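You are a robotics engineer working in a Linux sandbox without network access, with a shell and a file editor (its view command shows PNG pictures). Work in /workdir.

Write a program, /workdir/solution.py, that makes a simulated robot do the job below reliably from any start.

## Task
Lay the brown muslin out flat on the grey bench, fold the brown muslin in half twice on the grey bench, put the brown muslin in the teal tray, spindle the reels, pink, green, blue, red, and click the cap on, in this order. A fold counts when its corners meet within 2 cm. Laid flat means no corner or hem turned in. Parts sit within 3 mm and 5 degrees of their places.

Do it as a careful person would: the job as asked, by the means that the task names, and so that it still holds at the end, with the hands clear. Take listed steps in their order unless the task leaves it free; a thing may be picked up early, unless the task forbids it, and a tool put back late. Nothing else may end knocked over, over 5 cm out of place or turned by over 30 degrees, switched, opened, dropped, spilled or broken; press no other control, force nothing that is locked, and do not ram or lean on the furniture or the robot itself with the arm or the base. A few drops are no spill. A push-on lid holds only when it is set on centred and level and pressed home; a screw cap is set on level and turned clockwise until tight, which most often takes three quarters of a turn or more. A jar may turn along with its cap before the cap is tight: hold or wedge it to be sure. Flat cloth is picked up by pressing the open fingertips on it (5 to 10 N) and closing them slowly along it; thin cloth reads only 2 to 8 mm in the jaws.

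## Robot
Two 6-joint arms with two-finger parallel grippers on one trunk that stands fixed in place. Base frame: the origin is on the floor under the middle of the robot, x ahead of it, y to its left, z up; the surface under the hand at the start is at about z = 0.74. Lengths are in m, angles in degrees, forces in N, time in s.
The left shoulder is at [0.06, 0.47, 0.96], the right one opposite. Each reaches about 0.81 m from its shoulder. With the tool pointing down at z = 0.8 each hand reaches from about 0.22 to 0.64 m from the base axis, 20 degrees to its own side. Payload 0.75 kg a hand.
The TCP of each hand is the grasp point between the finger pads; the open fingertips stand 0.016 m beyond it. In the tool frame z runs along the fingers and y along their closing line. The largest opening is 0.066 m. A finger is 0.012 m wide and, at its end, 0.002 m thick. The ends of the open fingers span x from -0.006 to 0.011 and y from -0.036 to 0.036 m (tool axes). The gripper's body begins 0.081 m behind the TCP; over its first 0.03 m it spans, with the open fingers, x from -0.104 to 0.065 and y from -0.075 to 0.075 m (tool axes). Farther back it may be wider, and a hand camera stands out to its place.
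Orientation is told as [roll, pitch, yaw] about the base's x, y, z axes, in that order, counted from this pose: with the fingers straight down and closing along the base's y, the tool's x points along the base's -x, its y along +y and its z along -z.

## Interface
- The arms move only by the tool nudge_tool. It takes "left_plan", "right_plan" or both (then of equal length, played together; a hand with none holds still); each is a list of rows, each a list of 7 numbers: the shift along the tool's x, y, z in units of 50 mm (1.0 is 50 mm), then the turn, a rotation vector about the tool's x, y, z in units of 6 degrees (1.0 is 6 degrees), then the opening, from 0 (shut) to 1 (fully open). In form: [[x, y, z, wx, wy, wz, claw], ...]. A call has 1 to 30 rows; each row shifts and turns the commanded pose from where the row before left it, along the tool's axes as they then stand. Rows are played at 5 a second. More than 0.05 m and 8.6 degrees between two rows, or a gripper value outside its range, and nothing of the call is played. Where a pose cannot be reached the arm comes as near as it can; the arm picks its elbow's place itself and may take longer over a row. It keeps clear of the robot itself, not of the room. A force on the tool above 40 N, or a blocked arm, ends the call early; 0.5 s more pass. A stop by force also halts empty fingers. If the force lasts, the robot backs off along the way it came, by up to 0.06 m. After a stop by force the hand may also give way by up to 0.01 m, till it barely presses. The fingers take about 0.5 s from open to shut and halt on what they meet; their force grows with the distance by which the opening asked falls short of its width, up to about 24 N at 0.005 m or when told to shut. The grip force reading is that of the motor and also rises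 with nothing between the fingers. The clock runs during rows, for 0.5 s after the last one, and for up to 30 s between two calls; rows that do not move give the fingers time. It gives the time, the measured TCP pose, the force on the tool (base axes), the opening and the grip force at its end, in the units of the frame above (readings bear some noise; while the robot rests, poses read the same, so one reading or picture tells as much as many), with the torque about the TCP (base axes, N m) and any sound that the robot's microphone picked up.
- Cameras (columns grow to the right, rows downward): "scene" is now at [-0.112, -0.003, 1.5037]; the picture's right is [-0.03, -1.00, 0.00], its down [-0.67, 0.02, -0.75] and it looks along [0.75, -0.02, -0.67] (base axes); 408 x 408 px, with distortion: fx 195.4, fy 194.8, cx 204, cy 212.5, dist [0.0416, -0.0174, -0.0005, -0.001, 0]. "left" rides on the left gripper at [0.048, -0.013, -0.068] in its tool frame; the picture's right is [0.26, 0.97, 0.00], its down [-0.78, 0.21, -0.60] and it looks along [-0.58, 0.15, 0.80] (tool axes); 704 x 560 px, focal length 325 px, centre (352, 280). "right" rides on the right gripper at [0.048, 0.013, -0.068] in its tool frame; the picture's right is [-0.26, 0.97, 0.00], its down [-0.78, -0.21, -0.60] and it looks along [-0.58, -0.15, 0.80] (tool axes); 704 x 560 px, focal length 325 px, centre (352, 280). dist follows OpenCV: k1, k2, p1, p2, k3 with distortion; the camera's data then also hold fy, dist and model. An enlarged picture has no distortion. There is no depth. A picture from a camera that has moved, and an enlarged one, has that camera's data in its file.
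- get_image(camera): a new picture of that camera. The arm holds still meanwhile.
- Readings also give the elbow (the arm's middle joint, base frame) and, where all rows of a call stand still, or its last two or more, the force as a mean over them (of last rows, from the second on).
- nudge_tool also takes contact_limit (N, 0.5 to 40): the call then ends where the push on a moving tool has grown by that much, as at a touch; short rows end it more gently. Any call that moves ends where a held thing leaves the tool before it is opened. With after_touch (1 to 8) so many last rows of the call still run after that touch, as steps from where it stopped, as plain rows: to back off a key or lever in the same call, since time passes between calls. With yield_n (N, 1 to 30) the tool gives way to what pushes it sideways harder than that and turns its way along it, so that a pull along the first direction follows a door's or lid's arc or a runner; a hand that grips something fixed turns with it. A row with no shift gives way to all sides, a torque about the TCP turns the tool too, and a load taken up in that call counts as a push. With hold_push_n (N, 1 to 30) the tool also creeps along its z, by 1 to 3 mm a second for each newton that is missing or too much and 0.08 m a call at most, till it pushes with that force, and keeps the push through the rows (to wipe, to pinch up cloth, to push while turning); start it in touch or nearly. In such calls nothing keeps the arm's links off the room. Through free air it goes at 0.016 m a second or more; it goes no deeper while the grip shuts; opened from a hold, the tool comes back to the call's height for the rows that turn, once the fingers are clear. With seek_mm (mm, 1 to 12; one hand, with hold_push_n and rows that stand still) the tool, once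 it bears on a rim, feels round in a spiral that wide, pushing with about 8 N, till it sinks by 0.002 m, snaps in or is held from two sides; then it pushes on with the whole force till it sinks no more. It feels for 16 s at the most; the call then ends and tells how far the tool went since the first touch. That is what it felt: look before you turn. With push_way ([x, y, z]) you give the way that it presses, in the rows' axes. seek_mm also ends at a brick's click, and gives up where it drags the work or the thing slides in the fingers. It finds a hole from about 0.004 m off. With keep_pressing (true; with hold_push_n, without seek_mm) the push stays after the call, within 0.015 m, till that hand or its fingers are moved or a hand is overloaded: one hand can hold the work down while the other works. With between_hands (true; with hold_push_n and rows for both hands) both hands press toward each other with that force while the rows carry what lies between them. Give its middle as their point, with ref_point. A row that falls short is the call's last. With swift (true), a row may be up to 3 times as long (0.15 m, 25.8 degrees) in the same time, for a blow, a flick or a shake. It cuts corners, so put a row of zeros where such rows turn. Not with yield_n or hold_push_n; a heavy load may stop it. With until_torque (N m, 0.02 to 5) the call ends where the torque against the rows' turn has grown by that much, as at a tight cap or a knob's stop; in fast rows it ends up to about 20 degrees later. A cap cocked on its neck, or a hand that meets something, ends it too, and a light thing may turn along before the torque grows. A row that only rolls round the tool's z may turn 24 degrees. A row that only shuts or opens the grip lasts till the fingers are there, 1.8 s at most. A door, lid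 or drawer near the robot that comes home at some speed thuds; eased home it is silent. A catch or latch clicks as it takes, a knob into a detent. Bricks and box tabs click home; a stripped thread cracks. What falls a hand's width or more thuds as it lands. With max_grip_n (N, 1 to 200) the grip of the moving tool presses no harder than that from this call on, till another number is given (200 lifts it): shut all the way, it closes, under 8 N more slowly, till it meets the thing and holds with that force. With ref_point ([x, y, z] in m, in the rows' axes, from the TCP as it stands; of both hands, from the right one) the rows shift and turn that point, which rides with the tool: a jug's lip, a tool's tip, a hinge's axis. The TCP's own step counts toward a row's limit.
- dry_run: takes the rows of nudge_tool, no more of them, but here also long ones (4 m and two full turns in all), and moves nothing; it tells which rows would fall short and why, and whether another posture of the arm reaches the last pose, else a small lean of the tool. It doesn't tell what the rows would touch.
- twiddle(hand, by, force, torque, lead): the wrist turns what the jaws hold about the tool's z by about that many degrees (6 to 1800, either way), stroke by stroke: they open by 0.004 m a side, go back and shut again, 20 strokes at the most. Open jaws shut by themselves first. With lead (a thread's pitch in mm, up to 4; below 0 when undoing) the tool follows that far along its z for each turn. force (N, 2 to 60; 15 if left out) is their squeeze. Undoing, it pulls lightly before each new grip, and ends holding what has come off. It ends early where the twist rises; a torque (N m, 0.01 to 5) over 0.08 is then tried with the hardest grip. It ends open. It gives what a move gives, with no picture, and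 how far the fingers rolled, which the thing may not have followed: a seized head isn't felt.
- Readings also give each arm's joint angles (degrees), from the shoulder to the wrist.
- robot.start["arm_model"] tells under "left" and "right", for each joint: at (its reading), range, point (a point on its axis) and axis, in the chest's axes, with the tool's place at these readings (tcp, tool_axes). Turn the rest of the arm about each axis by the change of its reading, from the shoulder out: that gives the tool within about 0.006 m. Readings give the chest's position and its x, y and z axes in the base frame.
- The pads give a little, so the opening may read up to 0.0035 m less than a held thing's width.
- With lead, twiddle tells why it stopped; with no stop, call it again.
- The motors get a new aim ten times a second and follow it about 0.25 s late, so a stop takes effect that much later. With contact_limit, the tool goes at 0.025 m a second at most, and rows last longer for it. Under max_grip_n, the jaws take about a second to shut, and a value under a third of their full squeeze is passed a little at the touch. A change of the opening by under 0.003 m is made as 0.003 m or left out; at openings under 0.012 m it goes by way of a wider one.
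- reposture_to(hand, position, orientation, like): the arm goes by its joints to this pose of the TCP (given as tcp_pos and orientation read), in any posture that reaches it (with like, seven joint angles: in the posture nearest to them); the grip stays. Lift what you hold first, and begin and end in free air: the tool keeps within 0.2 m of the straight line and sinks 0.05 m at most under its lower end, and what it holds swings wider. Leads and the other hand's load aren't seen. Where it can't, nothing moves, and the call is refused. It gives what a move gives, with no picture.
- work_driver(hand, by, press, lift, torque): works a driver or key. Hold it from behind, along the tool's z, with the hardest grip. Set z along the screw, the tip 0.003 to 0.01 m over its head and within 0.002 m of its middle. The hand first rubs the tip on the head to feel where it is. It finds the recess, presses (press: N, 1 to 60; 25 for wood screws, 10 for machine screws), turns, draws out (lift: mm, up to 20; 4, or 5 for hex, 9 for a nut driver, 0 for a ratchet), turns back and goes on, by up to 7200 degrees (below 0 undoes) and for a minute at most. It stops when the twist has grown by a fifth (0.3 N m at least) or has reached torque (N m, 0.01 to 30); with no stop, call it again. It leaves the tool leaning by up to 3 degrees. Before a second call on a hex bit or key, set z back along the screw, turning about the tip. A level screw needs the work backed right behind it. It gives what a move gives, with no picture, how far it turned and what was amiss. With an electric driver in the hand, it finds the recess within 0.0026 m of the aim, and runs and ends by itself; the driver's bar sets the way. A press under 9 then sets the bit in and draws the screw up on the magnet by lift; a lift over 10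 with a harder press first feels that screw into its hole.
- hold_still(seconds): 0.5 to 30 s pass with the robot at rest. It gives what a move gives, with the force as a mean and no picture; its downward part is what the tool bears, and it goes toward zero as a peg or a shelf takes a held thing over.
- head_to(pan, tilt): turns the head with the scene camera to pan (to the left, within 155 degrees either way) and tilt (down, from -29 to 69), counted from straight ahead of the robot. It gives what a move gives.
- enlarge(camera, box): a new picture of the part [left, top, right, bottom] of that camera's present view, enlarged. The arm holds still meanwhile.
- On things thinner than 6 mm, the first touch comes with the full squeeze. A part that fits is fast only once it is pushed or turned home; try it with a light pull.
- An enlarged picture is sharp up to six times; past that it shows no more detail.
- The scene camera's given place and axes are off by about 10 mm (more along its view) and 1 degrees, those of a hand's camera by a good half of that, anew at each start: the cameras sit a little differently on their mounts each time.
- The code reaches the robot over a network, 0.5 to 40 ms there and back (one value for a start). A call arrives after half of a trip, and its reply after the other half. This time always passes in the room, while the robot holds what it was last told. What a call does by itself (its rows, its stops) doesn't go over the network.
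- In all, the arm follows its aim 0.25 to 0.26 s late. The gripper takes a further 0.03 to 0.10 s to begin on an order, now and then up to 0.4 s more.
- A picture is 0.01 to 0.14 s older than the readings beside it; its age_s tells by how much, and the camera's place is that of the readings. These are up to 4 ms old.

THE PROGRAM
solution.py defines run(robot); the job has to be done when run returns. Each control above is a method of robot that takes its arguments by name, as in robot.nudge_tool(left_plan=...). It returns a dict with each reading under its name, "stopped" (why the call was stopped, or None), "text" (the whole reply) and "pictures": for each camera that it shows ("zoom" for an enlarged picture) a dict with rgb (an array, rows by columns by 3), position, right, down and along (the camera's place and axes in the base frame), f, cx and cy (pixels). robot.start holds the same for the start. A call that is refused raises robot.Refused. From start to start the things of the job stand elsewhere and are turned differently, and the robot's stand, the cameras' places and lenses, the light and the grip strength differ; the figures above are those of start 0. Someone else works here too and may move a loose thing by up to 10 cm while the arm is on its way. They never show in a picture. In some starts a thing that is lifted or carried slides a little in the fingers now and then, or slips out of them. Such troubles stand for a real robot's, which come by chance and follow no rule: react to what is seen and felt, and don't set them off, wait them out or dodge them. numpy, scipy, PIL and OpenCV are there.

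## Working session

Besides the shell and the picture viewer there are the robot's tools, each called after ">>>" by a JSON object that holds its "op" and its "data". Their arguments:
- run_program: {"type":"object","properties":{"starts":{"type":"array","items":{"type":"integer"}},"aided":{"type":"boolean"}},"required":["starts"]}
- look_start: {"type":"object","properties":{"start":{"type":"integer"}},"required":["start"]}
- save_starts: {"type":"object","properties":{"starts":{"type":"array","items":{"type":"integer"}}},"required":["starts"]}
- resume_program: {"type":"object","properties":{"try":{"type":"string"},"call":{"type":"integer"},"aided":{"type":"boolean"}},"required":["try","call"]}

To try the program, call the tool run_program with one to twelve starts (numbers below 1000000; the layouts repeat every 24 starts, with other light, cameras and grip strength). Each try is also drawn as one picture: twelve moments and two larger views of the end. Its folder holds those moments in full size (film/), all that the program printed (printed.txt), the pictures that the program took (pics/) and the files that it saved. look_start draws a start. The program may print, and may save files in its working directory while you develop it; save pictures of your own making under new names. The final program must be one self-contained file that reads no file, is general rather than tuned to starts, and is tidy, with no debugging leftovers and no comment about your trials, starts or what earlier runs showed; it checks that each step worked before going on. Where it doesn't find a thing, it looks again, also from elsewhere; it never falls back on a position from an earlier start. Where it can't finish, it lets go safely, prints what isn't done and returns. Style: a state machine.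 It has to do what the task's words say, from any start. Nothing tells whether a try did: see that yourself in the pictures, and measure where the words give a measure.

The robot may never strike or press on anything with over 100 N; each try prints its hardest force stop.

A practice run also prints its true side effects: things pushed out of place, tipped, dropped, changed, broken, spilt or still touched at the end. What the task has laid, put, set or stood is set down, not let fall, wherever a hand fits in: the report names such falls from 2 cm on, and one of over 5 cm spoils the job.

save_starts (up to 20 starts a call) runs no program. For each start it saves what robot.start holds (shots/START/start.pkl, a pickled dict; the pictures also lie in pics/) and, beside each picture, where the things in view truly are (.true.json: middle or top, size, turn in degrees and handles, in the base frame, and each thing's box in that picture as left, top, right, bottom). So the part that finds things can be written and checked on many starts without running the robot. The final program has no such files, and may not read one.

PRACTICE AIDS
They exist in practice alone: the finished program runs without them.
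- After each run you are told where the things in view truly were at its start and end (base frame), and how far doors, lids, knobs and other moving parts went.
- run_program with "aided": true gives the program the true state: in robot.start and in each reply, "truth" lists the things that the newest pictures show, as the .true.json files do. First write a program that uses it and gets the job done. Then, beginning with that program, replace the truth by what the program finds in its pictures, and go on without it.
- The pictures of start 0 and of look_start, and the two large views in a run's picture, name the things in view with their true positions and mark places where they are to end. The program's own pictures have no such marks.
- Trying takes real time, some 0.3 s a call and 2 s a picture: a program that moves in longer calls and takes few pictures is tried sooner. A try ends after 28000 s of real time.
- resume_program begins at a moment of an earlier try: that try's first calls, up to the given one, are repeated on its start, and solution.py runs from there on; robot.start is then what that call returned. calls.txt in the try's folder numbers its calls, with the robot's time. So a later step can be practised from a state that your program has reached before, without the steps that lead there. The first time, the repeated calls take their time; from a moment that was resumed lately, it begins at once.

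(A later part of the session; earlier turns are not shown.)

View /workdir/view/a.png

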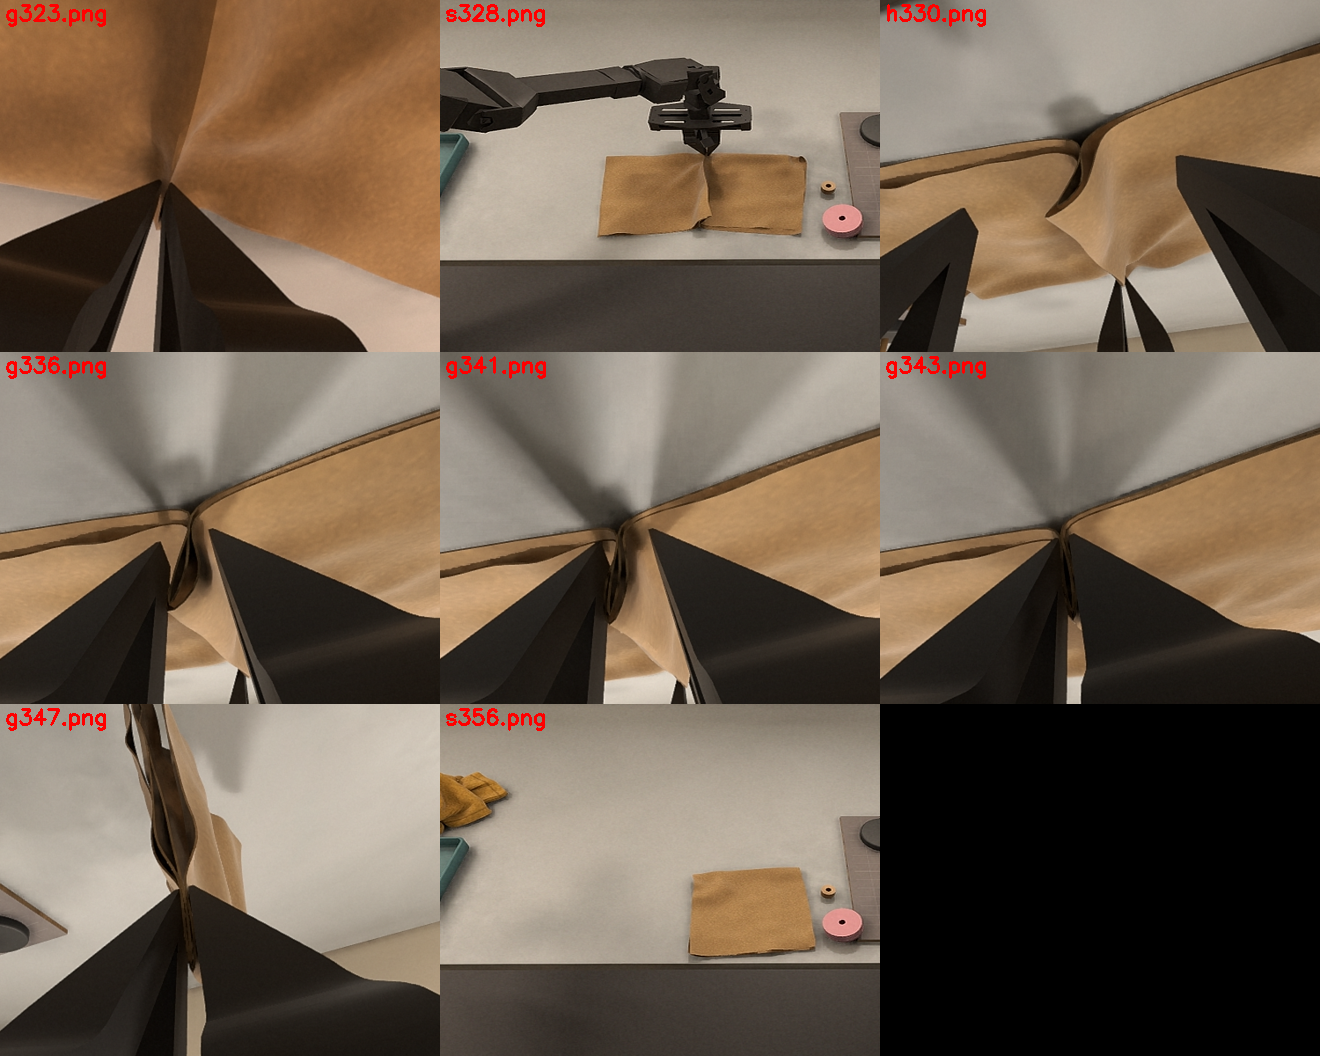

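```bash
cd /workdir; cat dev/t44.py; wc -l src/*.py; cat dev/t45.py; cat dev/t43.py
```

```text
def STOP(job,t): return job.state!='fold_twice'
def _pop():
    L=open('/workdir/dev/queue.txt').read().splitlines(); open('/workdir/dev/queue.txt','w').write('\n'.join(L[1:])); return eval('dict('+L[0]+')')
def pk(rig,tag):
    rig.call('get_image',camera='scene'); c=tcorners(rig); log('>>',tag,f3((c[0]-c[1])*1000,0),f3((c[3]-c[2])*1000,0),'|',f3((c[0]-c[2])*1000,0),f3((c[1]-c[2])*1000,0),f3(c[1]),f3(c[2]),f3(rig.tip('right')))
def fold2(self, sheet):
    V=dict(inset=0.009,pull=0.05,up=0.008,bite=0.015,funnel=((0.05,0.024),(0.034,0.021),(0.022,0.017),(0.015,0.013),(0.015,0.008),(0.015,0.003))); V.update(_pop()); log(V); rig=self.rig
    near_right, far_right, far_left, near_left = (tip.corner for tip in sheet.corners())
    crease, hems = (far_left + far_right) / 2, (near_left + near_right) / 2
    along = unit(crease - hems)
    g=self.edge_grip("left", crease, -along, heading(along))
    left = self.take_one('left',g._replace(spot=g.target-V['inset']*along)); pk(rig,'pinched')
    p0=rig.tip('left')[:2]
    self.carry({"left": [(at_height(p0+q*along, BENCH_Z + V['up']), left.axes) for q in (0.0,V['pull'])]}, 0.02); pk(rig,'pulled')
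    sh=self.see(); near_right,_,_,near_left=(tip.corner for tip in sh.corners())
    hems=(near_left + near_right) / 2
    right = self.close_grip("right", hems, V['bite'] * along, heading(along), 0.05)
    self.hover({'right':right})
    spot=right.spot+self.see_close("right", right.spot).edge_shift(hems, along, 0.03, 0.06)
    rig.move({'right': bench_pose(spot, right.axes, V['funnel'][0][1])}, within=0.0015, opening={'right': V['funnel'][0][0]}, step=0.015)
    F=V['funnel'][1:]
    rig.play({'right':[(*bench_pose(spot,right.axes,u),w) for w,u in F[:3] for _ in range(2)]}); save(f'g{rig.ncall:03d}', rig.look('right')); log(st(rig,'right')); pk(rig,'narrow')
    rig.move({'right': bench_pose(spot, right.axes, F[-1][1])}, within=0.0015, step=0.005); save(f'g{rig.ncall:03d}', rig.look('right'))
    rig.set_jaws({'right':0.0}); save(f'g{rig.ncall:03d}', rig.look('right')); log(st(rig,'right'))
    pk(rig,'ridge')
    self.drape_square(((0.0, 0.11), (0.0, 0.2)), np.array([self.front, 0.03]), SQUARE_DRAPE)
    self.is_folded(self.see(),2)
Muslin.fold_twice=fold2
_peek=peek
def peek(rig,tag,*a):
    pk(rig,tag); 
   328 src/a_geometry.py
   143 src/b_rig.py
   352 src/c_vision.py
   250 src/d_calibration.py
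    73 src/e_handling.py
   136 src/f_parts.py
   560 src/g_muslin.py
   424 src/h_spindle.py
   195 src/y_job.py
     6 src/z_run.py
  2467 total
def STOP(job,t):
    if job.muslin: job.muslin.__dict__.setdefault('moves',[]); job.muslin.square_middle=min(job.muslin.right+0.088,0.03)
    return job.state in ('find_spindle','move_tray_aside','spread')
START=int(os.getcwd().split('start')[-1].split('_')[0]) if 'start' in os.getcwd() else 0
def STOP(job,t):
    if START>=24 and job.state=='move_tray_aside': job.state='find_spindle'
    return t>640 or (START<24 and job.state=="find_spindle")
```

```bash
cd /workdir; cat src/g_muslin.py | head -420
```

```text
# ---------------------------------------------------------------- the muslin

# The open fingers of a grip stand on both sides of a tip ("across"), on the cloth ("on"), or just inside a straight "edge".
Grip = namedtuple("Grip", "kind target spot axes opening")

PINCH_OPENING, PINCH_PRESS = 0.042, 6.0
BITE = 0.017            # a corner sticks out that far beyond a grip across it
EDGE_INSET = 0.012      # a grip at an edge lies that far inside it
FLAP = 0.06             # a pinch leaves a kink, so it keeps that far from the corners
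CLOSE_SPAN = 0.152      # between the fingertips, when they hold the second crease
CLOSE_LEAN = 24.0       # the right hand then leans that far, to leave room for the left
FOUR_LAYERS = 0.002     # the least that they read in the jaws
# Distance still to go and height of a hand that lays a hanging cloth out behind it, in cloth lengths.
LAY_ROUTE = ((1.15, 1.06), (1.15, 0.92), (0.8, 0.85), (0.57, 0.64), (0.36, 0.43), (0.18, 0.22), (0.06, 0.1), (0.0, 0.055))
# Share of the way and height of a hand that trails a hanging cloth out.
TRAIL_ROUTE = ((0.0, 0.46), (0.15, 0.42), (0.4, 0.33), (0.65, 0.24), (0.85, 0.17), (1.0, 0.11))
# Distance from the bench's front edge, height and tilt of hands that lay the cloth out toward that edge, its flap beyond it.
FLAT_ROUTE = ((0.32, 0.31, 0), (0.32, 0.27, 0), (0.21, 0.25, 0), (0.14, 0.19, -5), (0.07, 0.125, -15), (0.01, 0.08, -25),
              (-0.025, 0.055, -30), (-0.025, 0.018, -30))
# Distance from the bench's front edge and height of hands that hang the cloth before that edge and draw it up over it.
OPEN_DRAPE = ((0.07, 0.33), (0.02, 0.35), (-0.05, 0.35)), ((-0.05, 0.2), (0.05, 0.18), (0.14, 0.135), (0.24, 0.07), (0.3, 0.03), (0.325, 0.014))
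FOLDED_DRAPE = ((0.07, 0.21), (-0.04, 0.21), (-0.04, 0.1)), ((0.03, 0.085), (0.1, 0.05), (0.155, 0.025), (0.175, 0.01))
# The same for the twice folded cloth, at the bench's edge and at the tray's wall, with the tilt of the right hand.
SQUARE_DRAPE = ((-0.035, 0.2, 0), (-0.035, 0.1, 0)), ((0.03, 0.088, 0), (0.1, 0.05, -12), (0.15, 0.025, -25), (0.172, 0.011, -25))
TRAY_DRAPE = ((-0.035, 0.23, 0), (-0.035, 0.13, 0)), ((0.03, 0.118, 0), (0.1, 0.08, 0), (0.16, 0.043, 0), (0.19, 0.016, 0))


def bench_pose(spot, axes, rise=0.0):
    """The pose with the fingertips that far above the spot."""
    return tip_pose(at_height(spot, BENCH_Z + 0.002 + rise + FINGERTIP_HALF_WIDTH * abs(axes[2, 0])), axes)


def tilted(axes, degrees):
    """The axes turned so that the fingers point that much farther ahead of the robot."""
    return turn([0.0, -np.radians(degrees), 0.0]) @ axes


def hover_pose(grip):
    """The pose from which the hand's camera sees the spot of the grip."""
    return bench_pose(grip.spot - 0.04 * grip.axes[:2, 2], grip.axes, 0.05)


class Muslin:
    """Spreading, folding and carrying the muslin on the free part of the bench."""

    def __init__(self, rig, front, right, posts):
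        self.rig, self.front, self.right, self.posts = rig, front, right, posts
        self.place = np.array([front + 0.032, max(right + 0.02, -0.04)])    # of the near right corner, laid flat
        self.square_middle = min(right + 0.088, 0.03)                       # y of the hands that lay the second fold down
        self.near = np.array([front + 0.2, right + 0.15])
        self.chance = np.random.default_rng(0)
        self.moves = []         # what has been tried since the cloth was last opened up or lay flat

    # -- looking

    def see(self):
        """The cloth on the free part of the bench, or else anywhere on it."""
        chart, sheet = Chart((self.front - 0.002, -0.45), (0.95, 0.85), 0.0015), None
        for size in ((0.46, 0.6), (0.46, 1.3)):
            view = self.rig.scene_view(at_height(rectangle((self.front + 0.21, self.right + 0.2), size, 0.0), BENCH_Z))
            with contextlib.suppress(Trouble):
                sheet = Sheet(view, chart, self.near, 0.004)
            if sheet and view.sees(at_height(sheet.edge, BENCH_Z), 5).all():
                break
        if sheet is None:
            raise Trouble("the muslin is not in sight")
        self.near = sheet.middle
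        snap(self.rig, sheet)  #D
        return sheet

    def see_close(self, hand, spot, radius=0.075):
        low = np.maximum(spot - radius, [self.front, -np.inf])
        view = self.rig.look(hand)
        save(f'h{self.rig.ncall:03d}', view)  #D
        return Sheet(view, Chart(low, spot + radius, radius / 110), spot, 0.0006)

    @staticmethod
    def is_flat(sheet):
        tips = sheet.corners(0.15)
        sides = [norm(a.corner - b.corner) for a, b in zip(tips, tips[1:] + tips[:1])]
        return (all(abs(tip.angle - 90) < 9 and tip.crooked < 0.007 and tip.blunt < 0.008 for tip in tips)
                and min(sides) > CLOTH_SIDE - 0.017 and sheet.share > 0.94)

    def is_flat_but_near(self, sheet):
        """Whether the cloth lies flat as far as it lies on the bench, but too near to its edge."""
        _, right, left, _ = sheet.corners(0.12)
        hem, reach = left.corner - right.corner, (left.corner[0] + right.corner[0]) / 2 - self.front
        return (all(abs(tip.angle - 90) < 9 and tip.crooked < 0.007 and tip.blunt < 0.008 for tip in (left, right))
                and norm(hem) > CLOTH_SIDE - 0.017 and abs(heading(hem) - 90) < 12 and sheet.share > 0.96 * min(reach / CLOTH_SIDE, 1.0)
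                and 0.22 < min(left.corner[0], right.corner[0]) - self.front < CLOTH_SIDE + 0.012)

    def see_in_tray(self, tray):
        corners = rectangle(tray[:2], np.full(2, TRAY_SIZE - 0.008), tray[2])
        view = self.rig.scene_view(at_height(corners, BENCH_Z), 0.02)
        sheet = Sheet(view, Chart(corners.min(0), corners.max(0), 0.001), tray, 0.004, TRAY_FLOOR)
        snap(self.rig, sheet)  #D
        return sheet

    @staticmethod
    def is_folded(sheet, times):
        """Whether the outline is that of the cloth folded so many times, edge on edge, with its crease across the bench."""
        tips = sheet.corners()
        over = np.array([norm(a.corner - b.corner) for a, b in zip(tips, tips[1:] + tips[:1])]) - np.tile(
            [CLOTH_SIDE / 2, CLOTH_SIDE / times], 2)
        log('   folded', times, f3(over * 1000, 0), f3(sheet.share * 2 ** times, 2))  #D
        return (all(abs(tip.angle - 90) < 22 and tip.blunt < 0.014 for tip in tips) and -0.016 < over.min()
                and over.max() < 0.013 and sheet.share * 2 ** times < 1.12)

    def lies_ready(self, sheet):
        """Whether the cloth lies flat, and where both hands can fold it."""
        return self.is_flat(sheet) and sheet.edge[:, 0].min() > self.front + 0.003 and all(self.side_grips(sheet).values())

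    # -- taking hold

    def fits(self, hand, spot, axes, opening):
        fingers, pose = spot + np.outer((1, -1), opening / 2 * axes[:2, 1]), bench_pose(spot, axes)
        return (fingers[:, 0].min() > self.front + 0.002 and fingers[:, 1].min() > self.right - 0.065
                and platform_gap(pose) > 0.004 and all(clearance(hand, pose, width, self.posts) > 0.006 for width in (opening, opening / 2, 0)))

    def plan_grip(self, hand, sheet, target, yaw=None):
        """The cost of the best way for that hand to pinch the cloth at the target, and that grip; or None."""
        arm, options = self.rig.arms[hand], []
        wanted = arm.heading_to(target) if yaw is None else yaw
        for turned in range(-60, 61, 15):
            spot = sheet.pinch_spot(target, wanted + turned, PINCH_OPENING)
            axes = None if spot is None else arm.level_grip(at_height(spot, BENCH_Z), wanted + turned)
            if axes is not None and self.fits(hand, spot, axes, PINCH_OPENING):
                options.append((abs(turned) / (100 if yaw is None else 30) + 100 * norm(spot - target) + (lean_of(axes) / 25) ** 2,
                                Grip("on", target, spot, axes, PINCH_OPENING)))
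        return min(options, key=lambda option: option[0], default=None)

    @staticmethod
    def straddles(sheet, tip, yaw):
        """Spots and openings for a grip across the tip, the best first."""
        ways = ((sheet.straddle_spot(tip, yaw, opening, share * BITE), opening)
                for share in (1.0, 0.85, 0.7) for opening in (0.064, 0.054))
        return ((spot, opening) for spot, opening in ways if spot is not None)

    def plan_tip(self, hand, sheet, tip):
        """Like plan_grip, for a grip across the tip or else as near to it as can be."""
        arm, options = self.rig.arms[hand], [self.plan_grip(hand, sheet, tip.point)]
        for turned in range(-110, 111, 10):
            yaw = arm.heading_to(tip.point) + turned
            askew = abs(wrap(yaw - heading(tip.inward), 180))
            for rank, (spot, opening) in enumerate(self.straddles(sheet, tip, yaw) if askew < 35 else ()):
                axes = arm.level_grip(at_height(spot, BENCH_Z), yaw)
                if axes is not None and self.fits(hand, spot, axes, opening):
                    options.append((askew / 40 + abs(turned) / 150 + rank / 5 + (lean_of(axes) / 25) ** 2,
                                    Grip("across", tip.point, spot, axes, opening)))
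                    break
        return min(filter(None, options), key=lambda option: option[0], default=None)

    def edge_grip(self, hand, point, inward, yaw):
        """The grip just inside that point of an edge, or None."""
        spot = point + EDGE_INSET * inward
        axes = self.rig.arms[hand].level_grip(at_height(spot, BENCH_Z), yaw)
        if axes is None or not self.fits(hand, spot, axes, PINCH_OPENING):
            return None
        return Grip("edge", point, spot, axes, PINCH_OPENING)

    def side_grips(self, sheet, along=None):
        """The grips on the left and the right hem, that far from the near corners or else in the middle."""
        near_right, far_right, far_left, near_left = sheet.corners()
        if along is None:
            points = {"left": (near_left.corner + far_left.corner) / 2, "right": (near_right.corner + far_right.corner) / 2}
        else:
            points = {"left": sheet.beside(near_left.index, -along), "right": sheet.beside(near_right.index, along)}
        return {h: self.edge_grip(h, points[h], inward, heading(inward))
                for h in HANDS for inward in [unit(points[OTHER[h]] - points[h])]}

    def hover(self, grips):
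        travel(self.rig, {h: hover_pose(g) for h, g in grips.items()}, 0.86, opening={h: FULL_OPENING for h in grips}, step=0.045)

    def aim(self, hand, grip):
        """The grip as the hand's own camera sees it from just above."""
        sheet = self.see_close(hand, grip.spot)
        if grip.kind == "edge":
            shift = sheet.edge_shift(grip.target, unit(grip.spot - grip.target), 0.0, 0.024)
            return grip._replace(target=grip.target + shift, spot=grip.spot + shift)
        tips = [tip for tip in sheet.tips(0.024) if grip.kind == "across" and norm(tip.point - grip.target) < 0.03]
        for tip in sorted(tips, key=lambda tip: norm(tip.point - grip.target)):
            for spot, opening in self.straddles(sheet, tip, yaw_of(grip.axes)):
                if self.fits(hand, spot, grip.axes, opening):
                    return grip._replace(target=tip.point, spot=spot, opening=opening)
        spot = sheet.pinch_spot(grip.spot, yaw_of(grip.axes), PINCH_OPENING)
        if spot is None or norm(spot - grip.spot) > 0.035 or not self.fits(hand, spot, grip.axes, PINCH_OPENING):
            raise Trouble("the muslin is not where it was seen")
        return grip._replace(kind="on", spot=spot, opening=PINCH_OPENING)

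    def holds(self, hand):
        return self.rig.jaws[hand] == 0 and self.rig.opening(hand) > 0.0005

    def take(self, hand, grip):
        """From just above, press the open fingertips down and shut them slowly; gives the grip as it was made."""
        rig = self.rig
        for _ in range(3):
            grip = self.aim(hand, grip)
            opening, press = grip.opening, PINCH_PRESS - (grip.kind == "across")
            down = bench_pose(grip.spot, grip.axes)
            rig.move({hand: bench_pose(grip.spot, grip.axes, 0.015)}, within=0.002, opening={hand: opening})
            if norm(rig.pose(hand)[0] - down[0]) > 0.025:
                raise Trouble("a hand did not get down to the muslin")
            rig.follow({hand: [down, rig.arms[hand].pressing_pose(*down, -0.7 * press * UP)]}, step=0.008, pressing=True)
            rig.set_jaws({hand: opening}, rows=2, **pushing_down(rig, hand, press))
            log('  pressed', grip.kind, f3(grip.spot), 'yaw', round(yaw_of(grip.axes)), st(rig, hand))  #D
            for _ in range(4):
                if not rig.set_jaws({hand: 0.0}, rows=1 + int(rig.jaws[hand] / 0.007), **pushing_down(rig, hand, press)):
                    break
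                rig.jaws[hand], rig.aim[hand] = rig.opening(hand), read_pose(rig.reading, hand)
            rig.follow({hand: [down, bench_pose(grip.spot, grip.axes, 0.015)]}, step=0.012)
            log('  shut', st(rig, hand)); save(f'g{rig.ncall:03d}', rig.look(hand))  #D
            if self.holds(hand):
                return grip
            rig.move({hand: hover_pose(grip)}, opening={hand: FULL_OPENING})
        raise Trouble("the fingers did not catch the muslin")

    # -- carrying

    def carry(self, routes, step=0.03, within=None):
        """Take the cloth through waypoints (tip, axes), the hands leaning as far as their arms need."""
        rig = self.rig
        poses = {h: [reachable_pose(rig, h, tip, axes) for tip, axes in route] for h, route in routes.items()}
        stopped = rig.follow(poses, step=step) or rig.correct({h: route[-1] for h, route in poses.items()}, within)
        if stopped or not all(self.holds(hand) for hand in routes):
            raise Trouble("the muslin slipped out of the fingers")

    def glide(self, goals, step=0.035):
        """Carry the cloth straight to each hand's (tip, axes)."""
        rig, routes = self.rig, {}
        shares = np.linspace(0, 1, 2 + int(max(norm(tip - rig.tip(h)) for h, (tip, _) in goals.items()) / 0.07))[1:]
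        for hand, (tip, axes) in goals.items():
            here, now, last = rig.tip(hand), rig.pose(hand)[1], reachable_pose(rig, hand, tip, axes)[1]
            routes[hand] = [(here + t * (tip - here), now @ turn(t * rotvec_of(now.T @ last))) for t in shares]
        self.carry(routes, step)

    def stretch(self, most):
        """Move the hands apart until the cloth holds them back; tells how far apart they keep it taut."""
        rig, gain = self.rig, 0.016
        while True:
            apart = rig.tip("left") - rig.tip("right")
            if norm(apart) > most - 0.008:
                return min(norm(apart), most)
            self.carry({h: [(rig.tip(h) + SIDE[h] * 0.008 * unit(apart), rig.pose(h)[1])] for h in HANDS})
            gain, last = norm(rig.tip("left") - rig.tip("right")) - norm(apart), gain
            log('   stretch', f3(norm(apart) + gain), f3(gain), f3(rig.force('right')[1] - rig.force('left')[1], 1))  #D
            if gain + last < 0.02:
                return norm(apart) - 0.004

    def let_go(self, hands, opening=0.04, rows=2):
        """Open the hands where they are and lift them off."""
        rig = self.rig
        rig.set_jaws({h: opening for h in hands}, rows)
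        rig.follow({h: [reachable_pose(rig, h, rig.tip(h) + 0.05 * UP, rig.pose(h)[1])] for h in hands}, step=0.02)

    def release(self, hands, opening=0.04, rows=2):
        self.let_go(hands, opening, rows)
        park(self.rig, hands)

    def put_down(self):
        """Lower whatever the hands still hold of the cloth onto the free part of the bench, and let go."""
        rig = self.rig
        holding = [h for h in HANDS if self.holds(h)]
        if any(rig.tip(h)[2] > BENCH_Z + 0.03 for h in holding):
            inward = np.mean([np.clip(rig.tip(h)[:2], self.place + 0.08, self.place + (0.16, 0.2)) - rig.tip(h)[:2]
                              for h in holding], 0) * (len(holding) == 1 or np.array([1, 0]))
            axes = {h: rig.pose(h)[1] if len(holding) == 2 else pointing(yaw_of(rig.pose(h)[1])) for h in holding}
            rig.follow({h: [reachable_pose(rig, h, at_height(rig.tip(h)[:2] + inward, z), axes[h])
                            for z in (rig.tip(h)[2], BENCH_Z + 0.03)] for h in holding})
        if holding:
            self.release(holding)

    # -- spreading

    def open_further(self, sheet):
        """One step toward flat: lay the cloth flat if its near hem lies open, lay it out by any hem that shows, or open it up.

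        A move that has not helped is not repeated for ever."""
        near_right, far_right, far_left, near_left = sheet.corners()
        hem, moves = near_left.corner - near_right.corner, self.moves
        hem_lies_open = (norm(hem) > CLOTH_SIDE - 0.02 and abs(heading(hem) - 90) < 30
                         and max(corner_doubt(near_left), corner_doubt(near_right)) < 2.5)
        if self.is_flat_but_near(sheet) and moves[-2:] != ["slide"] * 2:
            moves.append("slide")
            self.slide(sheet, (far_left.corner[1] + far_right.corner[1]) / 2)
        elif (hem_lies_open and sheet.share > (0.6 if moves else 0.45) and moves[-3:] != ["flat"] * 3 and moves.count("flat") < 5
              and all(self.side_grips(sheet, FLAP).values())):
            moves.append("flat")
            self.lay_flat(self.side_grips(sheet, FLAP))
        elif sheet.share > 0.55 and moves.count("hem") < 3 and (grips := self.plan_hem(sheet)):
            moves.append("hem")
            self.take_both(grips)
            self.lay_by_hem(sheet)
        elif choice := self.choose_tip(sheet, sheet.tips(), ["left"]):
            moves[:] = ["open"]
            self.open_up(sheet, self.take_one(*choice))
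        else:
            self.fetch(sheet)

    def choose_tip(self, sheet, tips, hands):
        """A hand and its grip at whichever of the tips looks most like a corner, or None."""
        choices = [(plan[0] / 3 + corner_doubt(tip) / 2 - 25 * norm(tip.point - sheet.middle) + self.chance.random(), hand, plan[1])
                   for tip in tips for hand in hands for plan in [self.plan_tip(hand, sheet, tip)] if plan]
        return min(choices, key=lambda choice: choice[0])[1:] if choices else None

    def take_one(self, hand, grip):
        if grip is None:
            raise Trouble("the muslin is out of reach")
        self.hover({hand: grip})
        return self.take(hand, grip)

    def trail(self, hand, sheet, grip, first, last):
        """Hang the cloth up by the hand that holds it, and trail it out between two places, the gripped tip ahead."""
        ahead = self.rig.arms[hand].heading_to((first + last) / 2)
        yaw = yaw_of(grip.axes) + heading(first - last) - heading(grip.spot - grip.target)
        axes = pointing(ahead + np.clip(wrap(yaw - ahead), -100, 100))
        route = [(at_height(first + t * (last - first), BENCH_Z + up), axes) for t, up in TRAIL_ROUTE]
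        self.glide({hand: (at_height((self.rig.tip(hand)[:2] + sheet.middle) / 2, BENCH_Z + 0.22), pointing(ahead))})
        self.glide({hand: route[0]})
        self.carry({hand: route[1:]}, step=0.025)

    def lay_down(self, hand):
        self.glide({hand: (at_height(self.rig.tip(hand), BENCH_Z + 0.03), pointing(yaw_of(self.rig.pose(hand)[1])))})
        self.release([hand])

    def fetch(self, sheet):
        """Lift the cloth with whichever hand reaches it, and lay it on the free part of the bench."""
        choice = self.choose_tip(sheet, sheet.tips(), HANDS)
        if choice is None:
            plans = [(*plan, hand) for hand in HANDS for point in sheet.edge[::25] for plan in [self.plan_grip(hand, sheet, point)] if plan]
            choice = min(plans, key=lambda plan: plan[0] + self.chance.random())[:0:-1] if plans else ("left", None)
        grip = self.take_one(*choice)
        self.trail(choice[0], sheet, grip, *np.array([[self.front + 0.08, self.right + 0.09], [self.front + 0.26, self.right + 0.1]]))
        self.lay_down(choice[0])

    def take_crosswise(self, sheet, grip):
        """Trail the cloth out from the left hand. It then ends in a corner, and the right hand takes the far hem beside that."""
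        first, last = np.array([self.front + 0.1, self.right + 0.05]), np.array([self.front + 0.21, self.right + 0.47])
        for _ in range(3):
            self.trail("left", sheet, grip, first, last)
            sheet = self.see()
            end = sheet.tip_toward(heading(first - last))
            hem = sheet.beside(end.index, 0.1) - sheet.beside(end.index, 0.04)
            plan = (self.plan_grip("right", sheet, sheet.beside(end.index, 0.075), heading(hem) - 90)
                    or self.plan_grip("right", sheet, sheet.beside(end.index, -FLAP)))
            log('  trail', f3(norm(end.point - last)), plan and f3(plan[0]))  #D
            if plan and norm(end.point - last) > 0.3:
                self.take_one("right", plan[1])
                return
            self.lay_down("left")
            sheet = self.see()
            grip = self.take_one(*self.choose_tip(sheet, [sheet.tip_toward(heading(first - last))], ["left"]) or ("left", None))
        raise Trouble("the muslin does not trail out")

    def open_up(self, sheet, grip):
        """Lay the cloth out as a triangle; the left hand then changes over to the hem that juts out of it."""
        rig = self.rig
        self.take_crosswise(sheet, grip)
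        apart = np.clip(norm(rig.tip("left") - rig.tip("right")) - 0.02, 0.22, 0.38)
        axes = {h: pointing(-SIDE[h] * 35) for h in HANDS}
        self.glide({h: (np.array([self.front + 0.08, self.right + 0.22 + SIDE[h] * apart / 2, BENCH_Z + 0.3]), axes[h])
                    for h in HANDS})
        apart = self.stretch(0.43)
        routes = {h: [(np.array([self.front + 0.31 - 0.25 * back, self.right + 0.04 + apart * (h == "left"), BENCH_Z + 0.25 * up]),
                       axes[h]) for back, up in LAY_ROUTE] for h in HANDS}
        self.glide({h: route[0] for h, route in routes.items()})
        self.carry({h: route[1:] for h, route in routes.items()}, step=0.022)
        self.release(["left"])
        checkpoint(JOB[0], 'triangle')  #D
        sheet = self.see()
        tip = sheet.tip_toward(162).index
        inward = perp(unit(sheet.beside(tip, -0.02) - sheet.beside(tip, -0.1)))
        self.take_one("left", self.edge_grip("left", sheet.beside(tip, -FLAP), inward, heading(inward)))
        self.lay_by_hem(sheet)

    def plan_hem(self, sheet):
        """Both hands' grips beside the part of the outline that looks most like a hem, or None."""
        choices = []
        for a, b in itertools.permutations(sheet.tips(), 2):
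            length, inward = norm(b.point - a.point), perp(unit(b.point - a.point))
            bow = np.abs((sheet.arc(a.index, b.index) - a.point) @ inward).max()
            rest = sheet.arc(b.index, a.index)
            rest = rest[(rest - a.point) @ inward > FLAP - 0.005]
            if not (0.24 < length < 0.365 and bow < 0.04 and len(rest)):
                continue
            right, left = sorted((rest[0], rest[-1]), key=lambda point: point[1])
            plans = {hand: self.plan_grip(hand, sheet, point, heading(left - right) - 90)
                     for hand, point in (("left", left), ("right", right))}
            log('  hem', f3(a.point), f3(b.point), [p and f3(p[0], 1) for p in plans.values()])  #D
            if all(plans.values()) and hands_apart({h: hover_pose(grip) for h, (_, grip) in plans.items()}) > 0.03:
                doubt = abs(length - 0.338) / 0.03 + bow / 0.012 + corner_doubt(a) + corner_doubt(b) - 2 * inward[0]
                choices.append((doubt + sum(cost for cost, _ in plans.values()) / 4 + self.chance.random(),
                                {h: grip for h, (_, grip) in plans.items()}))
        return min(choices, key=lambda choice: choice[0])[1] if choices else None

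    def take_both(self, grips):
        if not all(grips.values()):
            raise Trouble("the muslin is out of reach")
        self.hover(grips)
        return {hand: self.take(hand, grip) for hand, grip in grips.items()}

    def lay_by_hem(self, sheet):
        """Hang the cloth from both hands and draw it over the bench's edge, so that its lower hem lies open."""
        rig = self.rig
        span = (rig.tip("left") - rig.tip("right"))[:2]
        apart, centre, middle = norm(span) - 0.015, rig.tip("right")[:2] + span / 2, self.place[1] + CLOTH_SIDE / 2 + 0.005
        axes = {h: pointing(np.clip(wrap(yaw_of(rig.pose(h)[1]) + 90 - heading(span)), -80, 80)) for h in HANDS}
        lifted = {h: (at_height(centre + SIDE[h] * apart / 2 * unit(span) + 0.4 * (sheet.middle - centre), BENCH_Z + 0.15),
                      pointing(yaw_of(rig.pose(h)[1]))) for h in HANDS}
        if all(rig.arms[h].leaned_to_reach(*lifted[h]) is not None for h in HANDS):
            self.glide(lifted)
        self.glide({h: (np.array([self.front + 0.12, middle + SIDE[h] * apart / 2, BENCH_Z + 0.33]), axes[h]) for h in HANDS})
        log('  lay rough', f3(apart))  #D
        self.drape(middle, self.stretch(CLOTH_SIDE - 0.03), axes, OPEN_DRAPE)
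        self.release(HANDS)

    def lay_flat(self, grips):
        """Lay the cloth out toward the robot, with the flap beyond the grips hanging over the edge, and draw that up."""
        rig, grips = self.rig, self.take_both(grips)
```

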